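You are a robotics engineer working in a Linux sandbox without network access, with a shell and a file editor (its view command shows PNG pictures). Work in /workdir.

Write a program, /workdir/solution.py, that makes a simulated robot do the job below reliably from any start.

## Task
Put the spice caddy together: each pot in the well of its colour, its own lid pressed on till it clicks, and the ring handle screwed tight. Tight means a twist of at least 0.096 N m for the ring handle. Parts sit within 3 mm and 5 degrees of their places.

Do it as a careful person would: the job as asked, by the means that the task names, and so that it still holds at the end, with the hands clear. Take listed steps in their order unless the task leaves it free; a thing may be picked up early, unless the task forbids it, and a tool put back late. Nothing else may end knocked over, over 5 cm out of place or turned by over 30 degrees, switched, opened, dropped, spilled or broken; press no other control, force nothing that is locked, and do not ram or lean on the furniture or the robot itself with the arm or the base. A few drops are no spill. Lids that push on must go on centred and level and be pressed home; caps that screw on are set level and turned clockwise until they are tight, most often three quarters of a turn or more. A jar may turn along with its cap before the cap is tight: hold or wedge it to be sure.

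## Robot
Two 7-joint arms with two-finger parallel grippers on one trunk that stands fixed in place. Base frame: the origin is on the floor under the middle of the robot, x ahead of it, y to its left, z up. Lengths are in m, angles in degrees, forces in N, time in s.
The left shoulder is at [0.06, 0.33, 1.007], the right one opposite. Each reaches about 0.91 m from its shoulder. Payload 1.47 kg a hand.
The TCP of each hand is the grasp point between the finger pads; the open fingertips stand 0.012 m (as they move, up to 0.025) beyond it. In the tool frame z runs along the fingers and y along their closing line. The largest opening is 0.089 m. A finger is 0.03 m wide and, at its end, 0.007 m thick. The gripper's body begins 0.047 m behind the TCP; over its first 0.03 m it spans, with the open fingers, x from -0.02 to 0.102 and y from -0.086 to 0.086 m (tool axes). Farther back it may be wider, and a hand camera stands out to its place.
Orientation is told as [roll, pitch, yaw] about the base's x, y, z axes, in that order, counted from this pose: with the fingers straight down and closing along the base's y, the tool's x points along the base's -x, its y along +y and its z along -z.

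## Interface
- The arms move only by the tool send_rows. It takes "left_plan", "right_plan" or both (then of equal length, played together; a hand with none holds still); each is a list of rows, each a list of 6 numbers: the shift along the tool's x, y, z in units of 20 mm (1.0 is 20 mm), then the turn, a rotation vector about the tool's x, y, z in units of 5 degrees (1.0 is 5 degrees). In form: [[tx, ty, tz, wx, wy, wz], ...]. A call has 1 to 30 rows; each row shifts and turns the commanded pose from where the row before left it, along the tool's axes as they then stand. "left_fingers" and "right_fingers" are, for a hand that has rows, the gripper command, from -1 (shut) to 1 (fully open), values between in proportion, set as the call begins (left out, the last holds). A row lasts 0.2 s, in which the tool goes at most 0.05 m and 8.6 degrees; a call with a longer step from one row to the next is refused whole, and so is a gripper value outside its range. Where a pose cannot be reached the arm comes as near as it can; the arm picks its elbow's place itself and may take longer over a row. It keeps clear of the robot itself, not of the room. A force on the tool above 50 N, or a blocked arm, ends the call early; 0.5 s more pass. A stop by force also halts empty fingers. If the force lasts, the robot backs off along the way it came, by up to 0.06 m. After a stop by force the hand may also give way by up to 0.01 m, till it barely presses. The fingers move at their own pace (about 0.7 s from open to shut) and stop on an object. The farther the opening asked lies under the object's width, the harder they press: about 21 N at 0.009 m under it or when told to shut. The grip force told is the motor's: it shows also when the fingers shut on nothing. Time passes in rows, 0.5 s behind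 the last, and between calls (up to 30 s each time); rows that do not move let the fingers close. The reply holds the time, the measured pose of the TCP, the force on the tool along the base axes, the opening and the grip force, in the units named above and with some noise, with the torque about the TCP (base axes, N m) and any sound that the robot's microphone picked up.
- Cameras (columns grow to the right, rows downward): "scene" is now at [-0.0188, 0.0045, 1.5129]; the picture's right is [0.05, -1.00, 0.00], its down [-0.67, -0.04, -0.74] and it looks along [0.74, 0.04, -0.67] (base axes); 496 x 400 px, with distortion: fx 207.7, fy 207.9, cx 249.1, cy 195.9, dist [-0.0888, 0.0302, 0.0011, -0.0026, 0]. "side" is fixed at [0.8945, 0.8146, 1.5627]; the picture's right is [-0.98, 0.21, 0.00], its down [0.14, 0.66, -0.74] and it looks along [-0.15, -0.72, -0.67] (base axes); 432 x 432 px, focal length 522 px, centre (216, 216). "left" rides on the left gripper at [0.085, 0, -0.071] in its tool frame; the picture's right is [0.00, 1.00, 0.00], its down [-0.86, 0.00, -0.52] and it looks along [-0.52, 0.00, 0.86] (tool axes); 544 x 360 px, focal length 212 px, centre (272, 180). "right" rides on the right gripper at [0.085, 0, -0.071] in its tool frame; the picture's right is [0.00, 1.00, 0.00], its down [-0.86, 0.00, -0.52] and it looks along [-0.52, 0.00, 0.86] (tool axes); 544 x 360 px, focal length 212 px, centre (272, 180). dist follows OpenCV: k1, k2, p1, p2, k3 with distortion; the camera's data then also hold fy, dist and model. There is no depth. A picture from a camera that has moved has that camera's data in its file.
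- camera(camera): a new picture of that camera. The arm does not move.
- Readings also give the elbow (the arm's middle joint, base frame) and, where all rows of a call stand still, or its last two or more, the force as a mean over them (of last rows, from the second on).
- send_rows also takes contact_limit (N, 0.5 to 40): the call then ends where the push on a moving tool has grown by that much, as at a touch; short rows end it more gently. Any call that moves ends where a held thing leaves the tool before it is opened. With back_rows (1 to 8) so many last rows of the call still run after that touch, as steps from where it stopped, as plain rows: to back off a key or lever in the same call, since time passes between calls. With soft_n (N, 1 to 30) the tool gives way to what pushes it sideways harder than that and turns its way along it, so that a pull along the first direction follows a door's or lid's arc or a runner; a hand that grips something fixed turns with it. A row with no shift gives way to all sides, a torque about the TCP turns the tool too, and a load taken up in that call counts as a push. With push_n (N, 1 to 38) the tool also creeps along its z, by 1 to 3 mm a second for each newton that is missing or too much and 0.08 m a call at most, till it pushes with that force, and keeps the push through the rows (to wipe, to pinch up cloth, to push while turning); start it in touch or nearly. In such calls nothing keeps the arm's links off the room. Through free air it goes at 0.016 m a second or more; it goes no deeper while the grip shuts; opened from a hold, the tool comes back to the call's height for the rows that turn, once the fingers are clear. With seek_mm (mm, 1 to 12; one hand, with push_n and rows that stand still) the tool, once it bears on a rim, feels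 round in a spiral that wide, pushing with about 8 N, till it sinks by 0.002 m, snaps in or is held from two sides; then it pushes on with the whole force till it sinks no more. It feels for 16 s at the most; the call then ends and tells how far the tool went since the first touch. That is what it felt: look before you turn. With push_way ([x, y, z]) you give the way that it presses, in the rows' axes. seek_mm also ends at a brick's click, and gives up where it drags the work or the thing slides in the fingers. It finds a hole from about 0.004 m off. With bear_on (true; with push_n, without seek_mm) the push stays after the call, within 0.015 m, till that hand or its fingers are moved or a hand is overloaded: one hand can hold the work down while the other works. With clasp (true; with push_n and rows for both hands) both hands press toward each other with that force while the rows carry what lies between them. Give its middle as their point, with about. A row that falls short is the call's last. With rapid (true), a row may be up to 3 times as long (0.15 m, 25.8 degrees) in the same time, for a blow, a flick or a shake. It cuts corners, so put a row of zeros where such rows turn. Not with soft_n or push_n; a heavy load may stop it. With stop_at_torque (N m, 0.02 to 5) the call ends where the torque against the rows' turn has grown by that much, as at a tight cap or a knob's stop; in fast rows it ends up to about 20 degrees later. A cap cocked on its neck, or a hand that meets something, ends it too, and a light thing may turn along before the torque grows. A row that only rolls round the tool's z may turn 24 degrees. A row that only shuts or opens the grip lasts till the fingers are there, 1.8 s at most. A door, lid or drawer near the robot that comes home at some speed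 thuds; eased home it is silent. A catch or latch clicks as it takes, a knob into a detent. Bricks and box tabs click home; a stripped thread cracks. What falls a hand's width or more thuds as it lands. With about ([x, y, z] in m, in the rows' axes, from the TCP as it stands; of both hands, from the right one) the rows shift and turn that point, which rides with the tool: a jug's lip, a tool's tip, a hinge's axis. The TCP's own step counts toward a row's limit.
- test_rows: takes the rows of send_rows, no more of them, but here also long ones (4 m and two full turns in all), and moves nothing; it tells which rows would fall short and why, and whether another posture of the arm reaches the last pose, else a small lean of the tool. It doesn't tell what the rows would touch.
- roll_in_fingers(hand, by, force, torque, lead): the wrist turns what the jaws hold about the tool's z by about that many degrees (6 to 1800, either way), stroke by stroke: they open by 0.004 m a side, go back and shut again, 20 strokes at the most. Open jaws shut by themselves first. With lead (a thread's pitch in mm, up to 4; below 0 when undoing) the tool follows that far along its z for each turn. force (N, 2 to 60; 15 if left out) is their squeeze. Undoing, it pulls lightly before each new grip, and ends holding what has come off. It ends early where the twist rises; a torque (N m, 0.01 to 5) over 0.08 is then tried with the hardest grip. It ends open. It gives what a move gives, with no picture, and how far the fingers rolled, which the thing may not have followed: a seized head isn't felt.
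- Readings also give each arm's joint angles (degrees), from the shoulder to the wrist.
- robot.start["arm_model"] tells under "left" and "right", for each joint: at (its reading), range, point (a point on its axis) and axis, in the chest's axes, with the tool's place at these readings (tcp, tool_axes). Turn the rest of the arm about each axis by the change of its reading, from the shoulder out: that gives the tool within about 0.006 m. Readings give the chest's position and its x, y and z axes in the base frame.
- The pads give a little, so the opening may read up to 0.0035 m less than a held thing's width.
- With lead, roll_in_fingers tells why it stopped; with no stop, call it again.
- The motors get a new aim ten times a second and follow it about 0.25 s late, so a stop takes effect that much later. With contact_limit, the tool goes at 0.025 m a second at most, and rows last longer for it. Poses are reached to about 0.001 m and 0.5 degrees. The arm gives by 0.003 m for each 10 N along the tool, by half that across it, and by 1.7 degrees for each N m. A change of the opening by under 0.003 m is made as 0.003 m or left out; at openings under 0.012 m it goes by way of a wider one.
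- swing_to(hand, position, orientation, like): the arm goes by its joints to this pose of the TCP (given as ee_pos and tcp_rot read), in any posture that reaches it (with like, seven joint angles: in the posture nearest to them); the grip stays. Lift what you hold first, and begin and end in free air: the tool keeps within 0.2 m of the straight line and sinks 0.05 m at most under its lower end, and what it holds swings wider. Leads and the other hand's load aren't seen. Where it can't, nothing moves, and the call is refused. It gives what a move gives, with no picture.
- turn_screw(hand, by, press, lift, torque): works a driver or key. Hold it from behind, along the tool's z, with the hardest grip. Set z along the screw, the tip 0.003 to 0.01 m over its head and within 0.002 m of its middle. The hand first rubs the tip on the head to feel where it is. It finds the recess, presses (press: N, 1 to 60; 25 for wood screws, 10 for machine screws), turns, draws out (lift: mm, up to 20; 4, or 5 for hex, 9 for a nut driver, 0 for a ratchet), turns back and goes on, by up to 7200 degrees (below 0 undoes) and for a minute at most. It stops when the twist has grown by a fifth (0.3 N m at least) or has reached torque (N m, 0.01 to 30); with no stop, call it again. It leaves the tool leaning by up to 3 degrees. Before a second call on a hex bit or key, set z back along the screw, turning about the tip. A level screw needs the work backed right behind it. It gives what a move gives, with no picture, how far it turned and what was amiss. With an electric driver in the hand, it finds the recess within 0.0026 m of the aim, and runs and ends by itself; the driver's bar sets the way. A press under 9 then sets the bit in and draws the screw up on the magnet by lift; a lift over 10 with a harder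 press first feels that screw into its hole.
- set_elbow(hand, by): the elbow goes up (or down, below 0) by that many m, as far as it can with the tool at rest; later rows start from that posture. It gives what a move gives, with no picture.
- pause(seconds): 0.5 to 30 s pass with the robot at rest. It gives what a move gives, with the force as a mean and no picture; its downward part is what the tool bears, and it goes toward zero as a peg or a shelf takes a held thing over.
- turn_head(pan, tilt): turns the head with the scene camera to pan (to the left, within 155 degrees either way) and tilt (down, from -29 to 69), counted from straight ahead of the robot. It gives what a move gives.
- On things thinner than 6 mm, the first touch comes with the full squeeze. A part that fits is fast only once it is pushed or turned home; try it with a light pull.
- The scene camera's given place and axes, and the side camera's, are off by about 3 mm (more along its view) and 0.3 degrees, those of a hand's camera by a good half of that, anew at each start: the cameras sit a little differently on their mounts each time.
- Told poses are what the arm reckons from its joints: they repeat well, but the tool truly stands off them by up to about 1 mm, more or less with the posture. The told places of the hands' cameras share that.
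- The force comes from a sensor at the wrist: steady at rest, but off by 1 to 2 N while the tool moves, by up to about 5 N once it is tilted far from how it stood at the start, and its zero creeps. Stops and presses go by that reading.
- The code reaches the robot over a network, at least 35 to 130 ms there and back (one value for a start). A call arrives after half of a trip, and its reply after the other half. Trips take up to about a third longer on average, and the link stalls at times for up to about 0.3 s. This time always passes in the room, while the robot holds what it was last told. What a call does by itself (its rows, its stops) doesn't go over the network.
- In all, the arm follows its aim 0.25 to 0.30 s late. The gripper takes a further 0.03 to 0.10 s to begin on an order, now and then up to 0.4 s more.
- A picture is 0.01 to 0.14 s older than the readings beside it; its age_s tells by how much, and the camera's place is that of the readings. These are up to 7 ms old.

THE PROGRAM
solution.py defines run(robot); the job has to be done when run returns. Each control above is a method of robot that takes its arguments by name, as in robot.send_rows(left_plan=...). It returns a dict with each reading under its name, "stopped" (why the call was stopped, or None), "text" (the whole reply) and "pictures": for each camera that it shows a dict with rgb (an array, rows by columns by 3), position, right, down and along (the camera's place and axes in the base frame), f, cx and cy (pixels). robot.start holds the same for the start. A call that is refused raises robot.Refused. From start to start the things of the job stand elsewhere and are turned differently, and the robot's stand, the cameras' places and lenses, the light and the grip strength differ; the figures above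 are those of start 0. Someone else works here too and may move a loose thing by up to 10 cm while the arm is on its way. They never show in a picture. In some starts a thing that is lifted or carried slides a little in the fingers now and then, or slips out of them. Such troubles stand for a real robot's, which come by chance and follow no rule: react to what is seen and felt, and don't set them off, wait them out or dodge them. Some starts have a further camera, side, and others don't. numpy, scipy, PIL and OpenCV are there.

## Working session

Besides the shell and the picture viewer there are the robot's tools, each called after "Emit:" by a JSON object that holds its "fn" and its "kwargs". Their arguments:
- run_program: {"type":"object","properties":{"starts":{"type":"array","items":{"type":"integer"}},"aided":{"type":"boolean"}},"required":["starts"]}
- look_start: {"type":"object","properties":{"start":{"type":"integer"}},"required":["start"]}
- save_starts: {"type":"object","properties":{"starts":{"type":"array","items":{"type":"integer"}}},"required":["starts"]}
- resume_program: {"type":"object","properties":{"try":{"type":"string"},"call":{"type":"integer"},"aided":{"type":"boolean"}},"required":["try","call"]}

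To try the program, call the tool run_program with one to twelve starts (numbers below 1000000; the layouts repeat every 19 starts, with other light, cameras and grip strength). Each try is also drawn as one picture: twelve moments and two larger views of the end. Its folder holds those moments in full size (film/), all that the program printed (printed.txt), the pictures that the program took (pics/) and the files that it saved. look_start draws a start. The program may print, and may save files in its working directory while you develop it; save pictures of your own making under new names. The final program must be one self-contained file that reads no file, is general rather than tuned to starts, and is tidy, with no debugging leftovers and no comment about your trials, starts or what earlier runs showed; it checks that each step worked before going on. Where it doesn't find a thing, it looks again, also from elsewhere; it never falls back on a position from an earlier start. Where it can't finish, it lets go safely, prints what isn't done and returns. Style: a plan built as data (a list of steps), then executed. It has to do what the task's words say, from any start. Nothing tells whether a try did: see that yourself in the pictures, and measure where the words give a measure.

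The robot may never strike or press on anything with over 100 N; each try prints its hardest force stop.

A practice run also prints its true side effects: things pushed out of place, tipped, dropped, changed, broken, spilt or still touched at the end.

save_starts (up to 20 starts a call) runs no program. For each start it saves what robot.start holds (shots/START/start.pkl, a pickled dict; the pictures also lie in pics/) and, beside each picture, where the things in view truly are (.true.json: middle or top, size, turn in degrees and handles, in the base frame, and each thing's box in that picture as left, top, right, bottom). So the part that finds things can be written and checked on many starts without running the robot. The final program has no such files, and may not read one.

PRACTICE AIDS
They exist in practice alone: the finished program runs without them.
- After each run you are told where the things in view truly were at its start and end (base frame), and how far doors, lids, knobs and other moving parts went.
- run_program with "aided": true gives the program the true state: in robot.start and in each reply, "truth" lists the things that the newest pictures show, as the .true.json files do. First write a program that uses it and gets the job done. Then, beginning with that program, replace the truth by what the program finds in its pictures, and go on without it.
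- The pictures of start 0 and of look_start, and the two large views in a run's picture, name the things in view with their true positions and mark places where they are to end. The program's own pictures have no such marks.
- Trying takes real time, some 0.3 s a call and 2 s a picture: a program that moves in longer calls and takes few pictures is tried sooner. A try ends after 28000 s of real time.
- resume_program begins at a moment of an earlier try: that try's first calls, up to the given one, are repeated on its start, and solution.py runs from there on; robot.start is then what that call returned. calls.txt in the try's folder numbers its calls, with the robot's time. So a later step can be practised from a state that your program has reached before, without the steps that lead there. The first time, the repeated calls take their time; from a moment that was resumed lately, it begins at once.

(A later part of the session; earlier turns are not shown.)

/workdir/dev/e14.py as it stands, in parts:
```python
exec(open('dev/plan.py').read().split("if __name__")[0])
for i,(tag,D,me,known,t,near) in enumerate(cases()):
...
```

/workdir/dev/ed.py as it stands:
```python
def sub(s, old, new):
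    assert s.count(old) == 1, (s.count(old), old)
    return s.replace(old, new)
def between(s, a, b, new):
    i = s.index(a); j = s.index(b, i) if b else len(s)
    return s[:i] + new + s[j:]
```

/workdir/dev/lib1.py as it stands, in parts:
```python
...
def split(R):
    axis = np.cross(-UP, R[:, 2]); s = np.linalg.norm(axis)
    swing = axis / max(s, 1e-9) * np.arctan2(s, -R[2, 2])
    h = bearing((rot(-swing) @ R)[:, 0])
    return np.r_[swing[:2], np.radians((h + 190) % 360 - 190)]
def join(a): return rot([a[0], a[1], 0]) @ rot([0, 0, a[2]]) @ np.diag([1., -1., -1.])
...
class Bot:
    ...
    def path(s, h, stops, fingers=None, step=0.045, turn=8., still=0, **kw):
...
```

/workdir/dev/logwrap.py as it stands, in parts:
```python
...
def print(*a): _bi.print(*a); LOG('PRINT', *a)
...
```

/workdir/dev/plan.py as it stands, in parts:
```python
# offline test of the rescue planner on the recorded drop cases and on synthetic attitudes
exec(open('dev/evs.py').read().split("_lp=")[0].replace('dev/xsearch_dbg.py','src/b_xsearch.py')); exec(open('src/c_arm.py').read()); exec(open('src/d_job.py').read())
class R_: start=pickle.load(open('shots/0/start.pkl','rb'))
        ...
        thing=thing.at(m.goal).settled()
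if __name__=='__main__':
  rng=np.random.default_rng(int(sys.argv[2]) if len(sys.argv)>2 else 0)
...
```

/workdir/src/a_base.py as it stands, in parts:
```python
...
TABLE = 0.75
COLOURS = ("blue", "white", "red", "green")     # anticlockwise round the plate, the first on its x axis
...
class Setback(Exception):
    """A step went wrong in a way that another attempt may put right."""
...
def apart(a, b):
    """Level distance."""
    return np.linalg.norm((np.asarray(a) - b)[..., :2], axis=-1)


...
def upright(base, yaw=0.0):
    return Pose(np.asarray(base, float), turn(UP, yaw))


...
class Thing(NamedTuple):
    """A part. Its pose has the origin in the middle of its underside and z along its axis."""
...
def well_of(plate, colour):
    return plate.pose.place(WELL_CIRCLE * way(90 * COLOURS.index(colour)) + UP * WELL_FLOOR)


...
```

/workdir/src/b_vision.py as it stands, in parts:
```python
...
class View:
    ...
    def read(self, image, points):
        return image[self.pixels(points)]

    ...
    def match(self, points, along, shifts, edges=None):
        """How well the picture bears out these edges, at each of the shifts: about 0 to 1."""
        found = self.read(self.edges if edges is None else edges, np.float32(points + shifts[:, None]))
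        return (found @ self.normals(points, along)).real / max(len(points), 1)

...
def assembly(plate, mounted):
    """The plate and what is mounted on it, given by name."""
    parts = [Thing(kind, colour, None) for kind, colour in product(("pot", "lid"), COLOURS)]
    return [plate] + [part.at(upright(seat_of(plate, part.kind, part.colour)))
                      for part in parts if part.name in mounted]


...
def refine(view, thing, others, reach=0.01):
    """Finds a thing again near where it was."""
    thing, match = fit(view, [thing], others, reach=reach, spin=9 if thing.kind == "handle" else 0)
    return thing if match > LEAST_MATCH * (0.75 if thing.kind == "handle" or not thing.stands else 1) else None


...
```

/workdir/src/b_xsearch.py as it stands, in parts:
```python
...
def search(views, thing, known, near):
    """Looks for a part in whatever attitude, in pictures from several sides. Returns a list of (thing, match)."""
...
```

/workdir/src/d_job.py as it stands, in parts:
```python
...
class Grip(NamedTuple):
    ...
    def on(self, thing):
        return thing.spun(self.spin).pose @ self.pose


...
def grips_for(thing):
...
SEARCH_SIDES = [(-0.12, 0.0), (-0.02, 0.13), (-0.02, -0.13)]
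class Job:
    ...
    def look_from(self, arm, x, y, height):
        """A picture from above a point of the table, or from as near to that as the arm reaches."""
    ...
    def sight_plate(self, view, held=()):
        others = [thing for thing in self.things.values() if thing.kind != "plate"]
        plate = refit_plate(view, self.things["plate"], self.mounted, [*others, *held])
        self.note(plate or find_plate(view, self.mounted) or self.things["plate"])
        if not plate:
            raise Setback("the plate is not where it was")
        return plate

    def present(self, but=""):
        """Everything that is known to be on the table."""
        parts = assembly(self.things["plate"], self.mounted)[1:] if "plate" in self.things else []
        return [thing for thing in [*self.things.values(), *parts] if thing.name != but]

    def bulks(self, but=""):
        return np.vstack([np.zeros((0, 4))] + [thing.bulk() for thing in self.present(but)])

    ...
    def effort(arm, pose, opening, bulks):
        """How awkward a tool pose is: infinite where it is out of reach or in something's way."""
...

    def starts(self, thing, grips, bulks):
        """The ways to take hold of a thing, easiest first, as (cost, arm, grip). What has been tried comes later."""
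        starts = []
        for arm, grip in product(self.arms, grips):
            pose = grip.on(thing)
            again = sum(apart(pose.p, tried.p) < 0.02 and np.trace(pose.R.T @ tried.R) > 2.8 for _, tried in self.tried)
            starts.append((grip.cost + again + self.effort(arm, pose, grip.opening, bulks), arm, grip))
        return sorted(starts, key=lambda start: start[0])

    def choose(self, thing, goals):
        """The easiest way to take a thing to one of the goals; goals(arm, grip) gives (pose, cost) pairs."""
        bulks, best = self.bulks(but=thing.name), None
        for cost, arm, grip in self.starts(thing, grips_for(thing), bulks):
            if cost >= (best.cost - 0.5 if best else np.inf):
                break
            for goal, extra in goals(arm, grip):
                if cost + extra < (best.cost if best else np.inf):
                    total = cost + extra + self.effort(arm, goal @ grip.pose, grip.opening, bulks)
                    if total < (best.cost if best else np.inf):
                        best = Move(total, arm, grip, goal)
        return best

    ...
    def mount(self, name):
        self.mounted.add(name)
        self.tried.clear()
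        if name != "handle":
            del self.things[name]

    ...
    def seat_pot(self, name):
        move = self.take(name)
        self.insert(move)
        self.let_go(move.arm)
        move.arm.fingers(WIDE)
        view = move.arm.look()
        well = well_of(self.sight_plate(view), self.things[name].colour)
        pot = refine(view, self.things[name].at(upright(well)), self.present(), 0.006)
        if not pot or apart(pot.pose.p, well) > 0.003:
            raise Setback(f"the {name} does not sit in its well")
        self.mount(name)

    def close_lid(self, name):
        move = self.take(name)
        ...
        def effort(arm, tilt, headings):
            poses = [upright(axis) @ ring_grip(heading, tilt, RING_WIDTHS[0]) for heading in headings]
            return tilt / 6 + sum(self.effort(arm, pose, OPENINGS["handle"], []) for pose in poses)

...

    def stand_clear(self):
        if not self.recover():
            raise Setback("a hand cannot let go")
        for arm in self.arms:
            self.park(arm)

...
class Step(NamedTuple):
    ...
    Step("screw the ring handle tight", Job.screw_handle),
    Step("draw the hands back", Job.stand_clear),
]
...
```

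```bash
cd /workdir && sed -n '266,300p' runs/028_start41/log.txt | cut -c1-235 | sed 's/ J \[[^]]*\]//'; for r in runs/02[78]*; do echo -n "$r: "; grep 'turn_ring<tighten' $r/log.txt | wc -l | tr '\n' ' '; grep -c 'seek_mm' $r/log.txt | tr '\n' ' '; python3 - $r <<'EOF'
import sys,re
F=[[float(x) for x in m.split(',')] for m in re.findall(r' F \[(.*?)\]',open(sys.argv[1]+'/log.txt').read())]
print('maxF',max(sum(x*x for x in f)**.5 for f in F).__round__(1), 'Mz', [l.split(' Mz ')[1].split()[0] for l in open(sys.argv[1]+'/log.txt') if 'turn_ring<tighten' in l or 'rest<screw' in l][-6:])
EOF
done
```

```text
188 glide<park<travel l t=327.6 [470.3, 440.8, 1069.6] [0.2, 31.0, -179.9] F [-0.5, -0.1, -0.1] Mz 0.01 o 0.04   
189 glide<travel<look_from r t=330.4 [568.2, -119.1, 1046.7] [-0.1, 27.7, 179.9] F [-0.3, 0.1, -1.1] Mz -0.03 o 0.0888 {'fingers': 1.0}  
190 camera right look_from<survey<find 
   V found {'plate': [708, 73], 'handle': [769, -130]}
   PICK handle right cost 13.3 w=0.01556 spin 0.0 tilt 12 roll -10 head -80 -> tilt 12 roll -0 head 15 lean 95 at [ 0.775 -0.137  0.761]
191 glide<travel<pick r t=338.8 [758.9, -149.0, 836.2] [-10.0, 12.0, 100.0] F [-0.1, -0.3, -0.6] Mz 0.0 o 0.0888 {'fingers': 1.0}  cpu=4.6
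192 camera right sight<pick<take 
   V refine handle  m=0.65 err [0.4, 1.1, 0.3] yaw -0.6 tilt 95
193 glide<pick<take r t=340.1 [759.9, -146.7, 825.9] [-10.0, 12.0, 101.2] F [0.1, -0.1, -0.5] Mz -0.02 o 0.0336 {'fingers': -0.25}  
194 glide<pick<take r t=341.1 [761.3, -146.3, 827.7] [-10.0, 12.0, 101.2] F [0.1, -0.1, -0.7] Mz -0.01 o 0.0336 {'fingers': -0.25}  
195 lower<pick<take r t=343.8 [769.2, -145.3, 784.0] [-10.0, 12.0, 101.2] F [-0.1, -0.3, -0.6] Mz 0.0 o 0.0336 {'contact_limit': 8}  
196 camera right sight<pick<take 
   V refine handle  m=0.66 err [0.2, 0.4, 0.3] yaw -0.6 tilt 95
197 fingers<pick<take r t=345.8 [771.5, -144.4, 790.4] [-10.7, 11.6, 101.1] F [-0.2, -0.1, 0.1] Mz 0.0 o 0.0 {'fingers': -1.0} ['stopped in row 1 (right hand): the held thing left the tool; the commanded
PRINT set the ring handle on the stud: the fingers did not get the handle
198 glide<rise<free_hand l t=346.8 [470.1, 440.5, 1069.7] [0.2, 30.9, -180.0] F [-0.5, -0.1, -0.2] Mz 0.01 o 0.04   
199 glide<rise<free_hand r t=348.0 [770.6, -144.9, 870.8] [-10.7, 11.7, 101.1] F [0.0, 0.0, -0.3] Mz -0.02 o 0.0   
200 glide<rise<free_hand r t=349.1 [769.0, -145.0, 863.4] [-10.2, 11.6, 101.2] F [0.1, -0.3, -0.8] Mz -0.01 o 0.0   
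===== set the ring handle on the stud
201 glide<travel<look_from r t=353.5 [568.9, -118.8, 1046.9] [0.1, 27.9, -180.0] F [0.0, 0.2, -0.6] Mz -0.03 o 0.0888 {'fingers': 1.0}  
202 glide<travel<look_from r t=354.5 [567.6, -119.9, 1047.9] [0.1, 27.9, -180.0] F [-0.1, 0.3, -0.7] Mz -0.04 o 0.0888 {'fingers': 1.0}  
203 camera right look_from<survey<find 
   V found {'plate': [708, 73], 'handle': [773, -129]}
   PICK handle right cost 14.9 w=0.01556 spin 0.0 tilt 0 roll -10 head -81 -> tilt 0 roll 0 head 15 lean 95 at [ 0.75  -0.137  0.761]
204 glide<travel<pick r t=363.0 [763.4, -151.4, 835.2] [-10.1, 0.0, 99.2] F [0.2, 0.1, -0.6] Mz -0.02 o 0.0888 {'fingers': 1.0}  cpu=4.6
205 camera right sight<pick<take 
   V refine handle  m=0.64 err [-0.5, 0.2, 0.3] yaw -0.0 tilt 95
206 glide<pick<take r t=364.3 [766.0, -151.0, 825.5] [-10.0, 0.0, 100.9] F [-0.2, 0.0, -0.5] Mz -0.02 o 0.0336 {'fingers': -0.25}  
207 lower<pick<take r t=366.9 [773.9, -149.6, 780.8] [-10.0, 0.0, 100.9] F [0.1, -0.1, -0.5] Mz -0.01 o 0.0336 {'contact_limit': 8}  
208 camera right sight<pick<take 
   V refine handle  m=0.59 err [-0.6, 0.4, 0.3] yaw -0.1 tilt 95
209 fingers<pick<take r t=368.4 [773.9, -149.5, 779.9] [-10.0, 0.0, 100.9] F [0.2, -0.2, -0.3] Mz -0.01 o 0.0143 {'fingers': -1.0}  
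210 glide<pick<take r t=369.8 [773.3, -148.6, 810.2] [-10.0, 0.1, 100.9] F [0.3, -0.1, -1.6] Mz -0.02 o 0.0143   
211 glide<travel<set_down r t=373.8 [720.5, -144.8, 809.4] [-0.1, -0.2, -164.9] F [0.1, 0.0, -1.6] Mz -0.01 o 0.0143   
212 lower<set_down<take r t=376.7 [720.6, -144.6, 780.5] [-0.2, -0.3, -164.9] F [-0.9, -0.3, 2.2] Mz -0.02 o 0.0143 {'contact_limit': 6}  
runs/027_start1: 13 4 maxF 8.3 Mz ['0.18', '0.18', '0.27', '0.25', '0.21', '0.2']
runs/027_start11: 6 1 maxF 12.4 Mz ['0.2', '0.15', '0.16', '0.19', '0.24', '0.59']
runs/027_start14: 13 0 maxF 12.3 Mz ['0.11', '0.13', '0.14', '0.12', '0.15', '0.14']
runs/027_start15: 9 0 maxF 4.1 Mz ['0.18', '0.17', '0.17', '0.18', '0.23', '0.28']
runs/027_start17: 8 0 maxF 7.1 Mz ['0.18', '0.17', '0.19', '0.19', '0.24', '0.58']
runs/027_start18: 13 0 maxF 6.2 Mz ['0.24', '0.23', '0.22', '0.22', '0.26', '0.66']
runs/027_start19: 11 0 maxF 4.5 Mz ['0.22', '0.19', '0.18', '0.2', '0.21', '0.5']
runs/027_start2: 9 0 maxF 7.0 Mz ['0.14', '0.14', '0.13', '0.13', '0.14', '0.25']
runs/027_start32: 11 0 maxF 5.7 Mz ['0.15', '0.16', '0.14', '0.16', '0.15', '0.54']
runs/027_start9: 13 0 maxF 6.8 Mz ['0.16', '0.16', '0.16', '0.18', '0.16', '0.17']
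runs/028_start14: 13 0 maxF 5.9 Mz ['0.17', '0.17', '0.2', '0.18', '0.18', '0.59']
runs/028_start41: 13 0 maxF 5.5 Mz ['0.14', '0.16', '0.16', '0.16', '0.12', '0.38']
runs/028_start42: 10 0 maxF 6.7 Mz ['0.16', '0.19', '0.19', '0.2', '0.2', '0.38']
runs/028_start43: 13 0 maxF 5.1 Mz ['0.19', '0.15', '0.18', '0.18', '0.19', '0.2']
runs/028_start44: 13 0 maxF 7.7 Mz ['0.18', '0.21', '0.18', '0.21', '0.19', '0.18']
runs/028_start45: 11 0 maxF 7.2 Mz ['0.2', '0.22', '0.21', '0.2', '0.21', '0.31']
runs/028_start46: 7 0 maxF 4.6 Mz ['0.15', '0.15', '0.16', '0.1', '0.17', '0.46']
runs/028_start48: 9 0 maxF 4.9 Mz ['0.18', '0.2', '0.21', '0.2', '0.18', '0.54']
runs/028_start50: 10 0 maxF 5.1 Mz ['0.2', '0.2', '0.19', '0.2', '0.19', '0.4']
runs/028_start54: 10 0 maxF 6.2 Mz ['0.21', '0.22', '0.24', '0.24', '0.21', '0.42']
```

```bash
cd /workdir && cat > dev/tw.py <<'EOF'
import sys,re,glob,numpy as np
for r in sorted(glob.glob('runs/'+sys.argv[1])):
    L=open(r+'/log.txt').read().split('\n'); out=[]; strokes=0
    ax=[eval(l[l.index('{'):])['plate'] for l in L if 'V found' in l and "'plate'" in l][-1]
    for l in L:
        m=re.match(r'\d+ (\S+) \w t=\S+ (\[.*?\]) (\[.*?\]) F (\[.*?\]) Mz (\S+)',l)
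        if not m: continue
        p=np.array(eval(m[2]))[:2]-ax; F=eval(m[4]); tw=float(m[5])+(p[0]*F[1]-p[1]*F[0])/1e3
        if m[1].startswith('rest<screw'): idle=tw
        if m[1].startswith('turn_ring<screw'): out=[f'({tw-idle:.2f})']; strokes+=1
        if m[1].startswith('turn_ring<tighten'): out.append(f'{tw-idle:.2f}'[1:] if tw>idle else '-')
    print(r[5:],strokes,' '.join(out))
EOF
python3 dev/tw.py '02[78]*'
```

```text
027_start1 16 (-0.15) .15 .15 .17 .18 .17 .16 .16 .16 .16 .25 .23 .20 .18
027_start11 15 (-0.19) .18 .13 .14 .17 .22 .57
027_start14 15 (-0.07) .07 .07 .08 .10 .10 .08 .13 .13 .15 .16 .14 .17 .16
027_start15 16 (-0.15) .16 .18 .18 .17 .16 .16 .17 .22 .27
027_start17 15 (-0.13) .18 .15 .17 .16 .18 .18 .23 .58
027_start18 15 (-0.10) .14 .15 .15 .18 .17 .18 .19 .20 .19 .18 .18 .22 .63
027_start19 15 (-0.17) .12 .10 .14 .14 .18 .20 .17 .16 .18 .19 .48
027_start2 16 (-0.12) .14 .14 .16 .17 .17 .16 .16 .17 .28
027_start32 16 (-0.10) .14 .14 .14 .17 .17 .19 .20 .18 .20 .19 .58
027_start9 15 (-0.10) .11 .11 .11 .13 .14 .15 .16 .17 .17 .17 .19 .17 .18
028_start14 15 (-0.11) .13 .11 .12 .14 .16 .14 .17 .17 .17 .20 .18 .18 .59
028_start41 15 (-0.08) .10 .12 .12 .13 .12 .15 .15 .16 .18 .18 .18 .14 .40
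028_start42 15 (-0.14) .14 .14 .17 .14 .13 .16 .16 .17 .17 .35
028_start43 15 (-0.09) .09 .10 .11 .12 .12 .12 .13 .16 .12 .15 .15 .16 .17
028_start44 15 (-0.14) .11 .11 .10 .13 .15 .14 .12 .15 .18 .17 .19 .16 .17
028_start45 15 (-0.18) .12 .16 .15 .15 .17 .16 .18 .17 .16 .17 .27
028_start46 16 (-0.18) .13 .14 .15 .15 .09 .15 .44
028_start48 15 (-0.15) .14 .12 .17 .14 .16 .17 .16 .14 .50
028_start50 15 (-0.17) .14 .14 .14 .16 .17 .17 .16 .17 .16 .37
028_start54 15 (-0.11) .12 .15 .16 .17 .17 .18 .20 .20 .18 .38
```

```bash
cd /workdir && grep -oh "'heard[^']*'" runs/02[3-8]*/log.txt | sed 's/[0-9.]\+/N/g' | sort | uniq -c; grep -h "heard" runs/02[78]*/log.txt | grep -v snap | cut -c1-60,130-330 | head; cat runs/028_start46/printed.txt
```

```text
     96 'heard: snap'
put the blue pot in its well: the right arm stopped: stopped in row 4 (right hand): the held thing left the tool; the commanded pose is now the measured one
put the red pot in its well: the left arm stopped: stopped in row 8 (left hand): the held thing left the tool; the commanded pose is now the measured one
The spice caddy is together.
```

View /workdir/runs/028_start46/film.png

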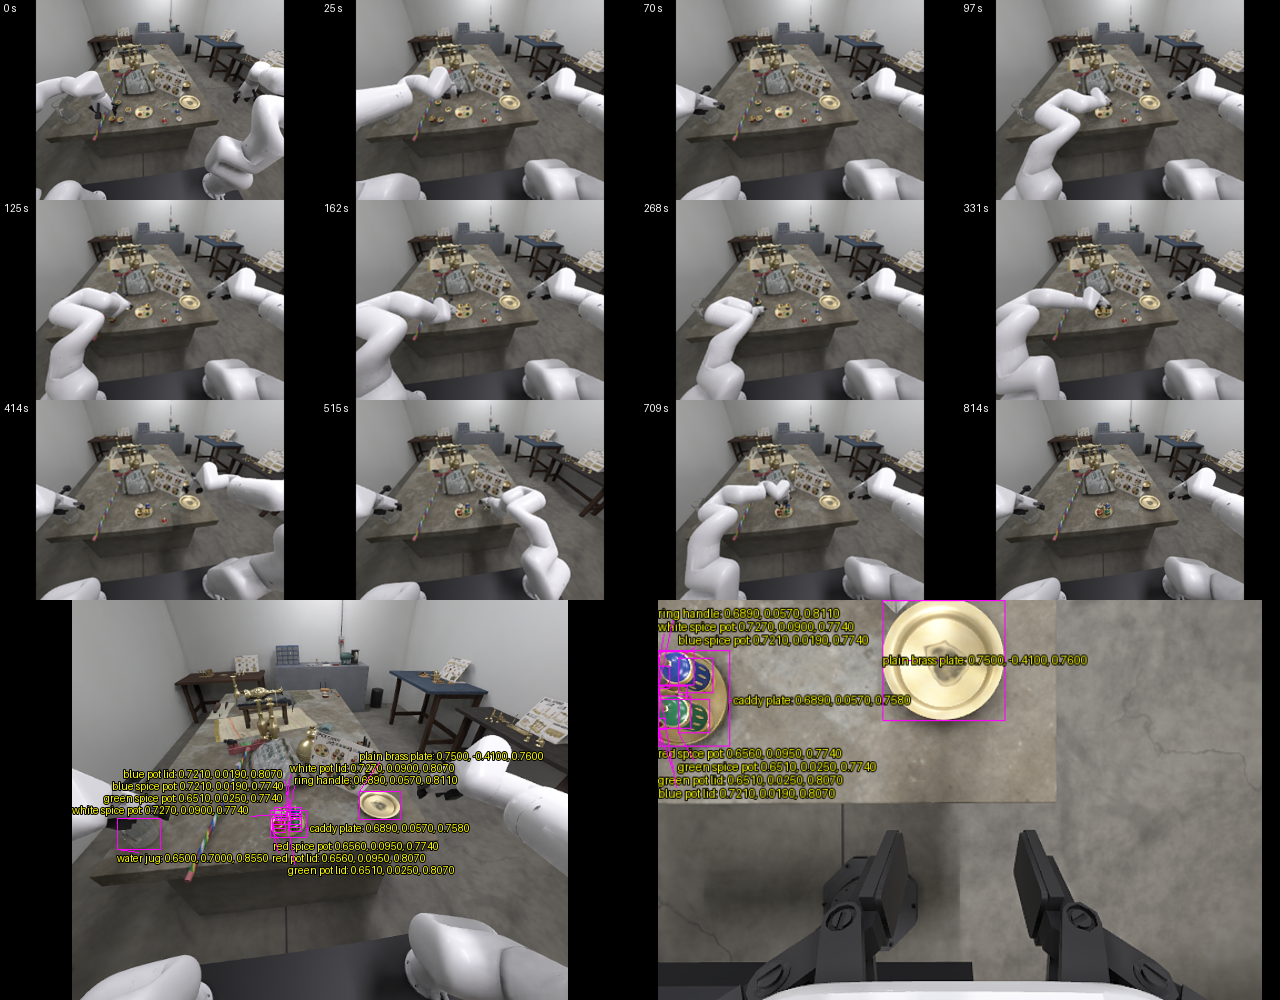

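```bash
cd /workdir && python3 - <<'EOF'
exec(open('dev/ed.py').read())
s=open('src/d_job.py').read()
s=s.replace('self.starts(','self.approaches(')
s=between(s,'    def starts(self, thing, grips, bulks):','    def choose(','''    def approaches(self, thing, grips, bulks):
        """The ways to take hold of a thing, easiest first, as (cost, arm, grip). What has been tried comes later."""
        ways = []
        for arm, grip in product(self.arms, grips):
            pose = grip.on(thing)
            again = sum(apart(pose.p, tried.p) < 0.02 and np.trace(pose.R.T @ tried.R) > 2.8 for _, tried in self.tried)
            ways.append((grip.cost + again + self.effort(arm, pose, grip.opening, bulks), arm, grip))
        return sorted(ways, key=lambda entry: entry[0])

''')
s=between(s,'''        well = well_of(self.sight_plate(view), self.things[name].colour)''','''        self.mount(name)

    def close_lid''','''        if not self.sits(view, self.sight_plate(view), name):
            raise Setback(f"the {name} does not sit in its well")
''')
s=sub(s,'''    def present(self, but=""):''','''    def sits(self, view, plate, name):
        """Whether the picture shows a pot or lid in its place on the plate."""
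        part = assembly(plate, [name])[1]
        seen = refine(view, part, self.present(), 0.006)
        return bool(seen) and apart(seen.middle, part.middle) < 0.003

    def present(self, but=""):''')
s=sub(s,'''    def stand_clear(self):''','''    def inspect(self):
        """Checks that every lid is still in its place, from further sides if need be."""
        (x, y, _), unseen = self.things["plate"].middle, [f"{colour} lid" for colour in COLOURS]
        for dx, dy in SEARCH_SIDES:
            view = self.look_from(self.arms[int(y < 0)], x + dx, y + dy, 0.3)
            plate = self.sight_plate(view)
            unseen = [name for name in unseen if not self.sits(view, plate, name)]
            if not unseen:
                return
        raise Setback(f"not seen in its place: {', '.join(unseen)}")

    def stand_clear(self):''')
s=sub(s,'''    Step("draw the hands back"''','''    Step("see that everything still holds", Job.inspect),
    Step("draw the hands back"''')
open('src/d_job.py','w').write(s)
EOF
sh dev/mk; cat > dev/t.py <<'EOF'
import sys; sys.argv=['x','0']
exec(open('dev/plan.py').read().split("if __name__")[0])
import re
for r in sorted(glob.glob('runs/0[12]*')):
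    if not os.path.exists(r+'/log.txt') or r[5:8] in ('018','019','020','021','022','023','024','025','026'): continue
    L=open(r+'/log.txt').read().split('\n')
    for i,l in enumerate(L):
        m=re.search(r'PRINT.*the (\w+ ?\w*) is not where it was',l)
        if m:
            F=lambda ls:[eval(x[x.index('{'):]).get(m[1]) for x in ls if 'V found' in x and m[1] in x]
            try: print(r,m[1],F(L[:i])[-1],F(L[i:])[0])
            except Exception: pass
job=Job(R_); job.things={'plate':Thing('plate','',upright([.7,.05,TABLE],0))}
for kind in ('pot','lid'):
  for y in (-.5,-.4,-.3,-.15,0,.15,.3,.4,.5):
    row=[]
    for x in (.84,.86,.88,.9,.92,.94):
        t=Thing(kind,'red',upright([x,y,TABLE])); row.append(job.approaches(t,grips_for(t),job.bulks())[0][0])
    print(kind,y,np.round(row,1))
EOF
python3 dev/t.py
```

```text
runs/017_start12 green lid [630, -331] [570, -282]
runs/017_start7 blue lid [786, -255] [726, -224]
runs/027_start11 red pot [606, 338] [534, 370]
runs/027_start14 handle [641, 21] [641, 22]
runs/027_start14 handle [641, 22] [639, -56]
runs/027_start14 handle [639, -56] [642, 20]
runs/027_start32 red pot [583, 288] [573, 345]
runs/028_start42 red lid [632, -132] [595, -77]
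pot -0.5 [0.  0.3 1.3 2.9 inf inf]
pot -0.4 [0.1 0.1 1.  2.  3.7 inf]
pot -0.3 [0.  0.  0.6 1.6 3.3 inf]
pot -0.15 [0.  0.5 1.5 3.1 inf inf]
pot 0 [2.5 4.1 inf inf inf inf]
pot 0.15 [0.  0.5 1.5 3.1 inf inf]
pot 0.3 [0.  0.  0.6 1.6 3.3 inf]
pot 0.4 [0.1 0.1 1.  2.  3.7 inf]
pot 0.5 [0.  0.3 1.3 2.9 inf inf]
lid -0.5 [0.  0.1 1.2 2.4 4.5 inf]
lid -0.4 [0.1 0.1 0.2 1.2 2.8 inf]
lid -0.3 [0.  0.  0.  1.2 2.4 inf]
lid -0.15 [0.  0.  1.2 2.4 4.7 inf]
lid 0 [1.9 3.3 inf inf inf inf]
lid 0.15 [0.  0.  1.2 2.4 4.7 inf]
lid 0.3 [0.  0.  0.  1.2 2.4 inf]
lid 0.4 [0.1 0.1 0.2 1.2 2.8 inf]
lid 0.5 [0.  0.1 1.2 2.4 4.5 inf]
```

```bash
cd /workdir && ls && cat dev/mk && sh dev/mk && wc -l solution.py && awk 'length>120' solution.py | head && python3 -m pyflakes solution.py 2>&1 | head
```

```text
__pycache__
dev
log.txt
pics
runs
shots
solution.py
src
start0
cd /workdir; cat src/a_base.py src/b_vision.py src/b_xsearch.py src/c_arm.py src/d_job.py > solution.py
for f in "$@"; do cat dev/$f.py >> solution.py; done; python3 -m py_compile solution.py
1583 solution.py
python3.13: No module named pyflakes
```

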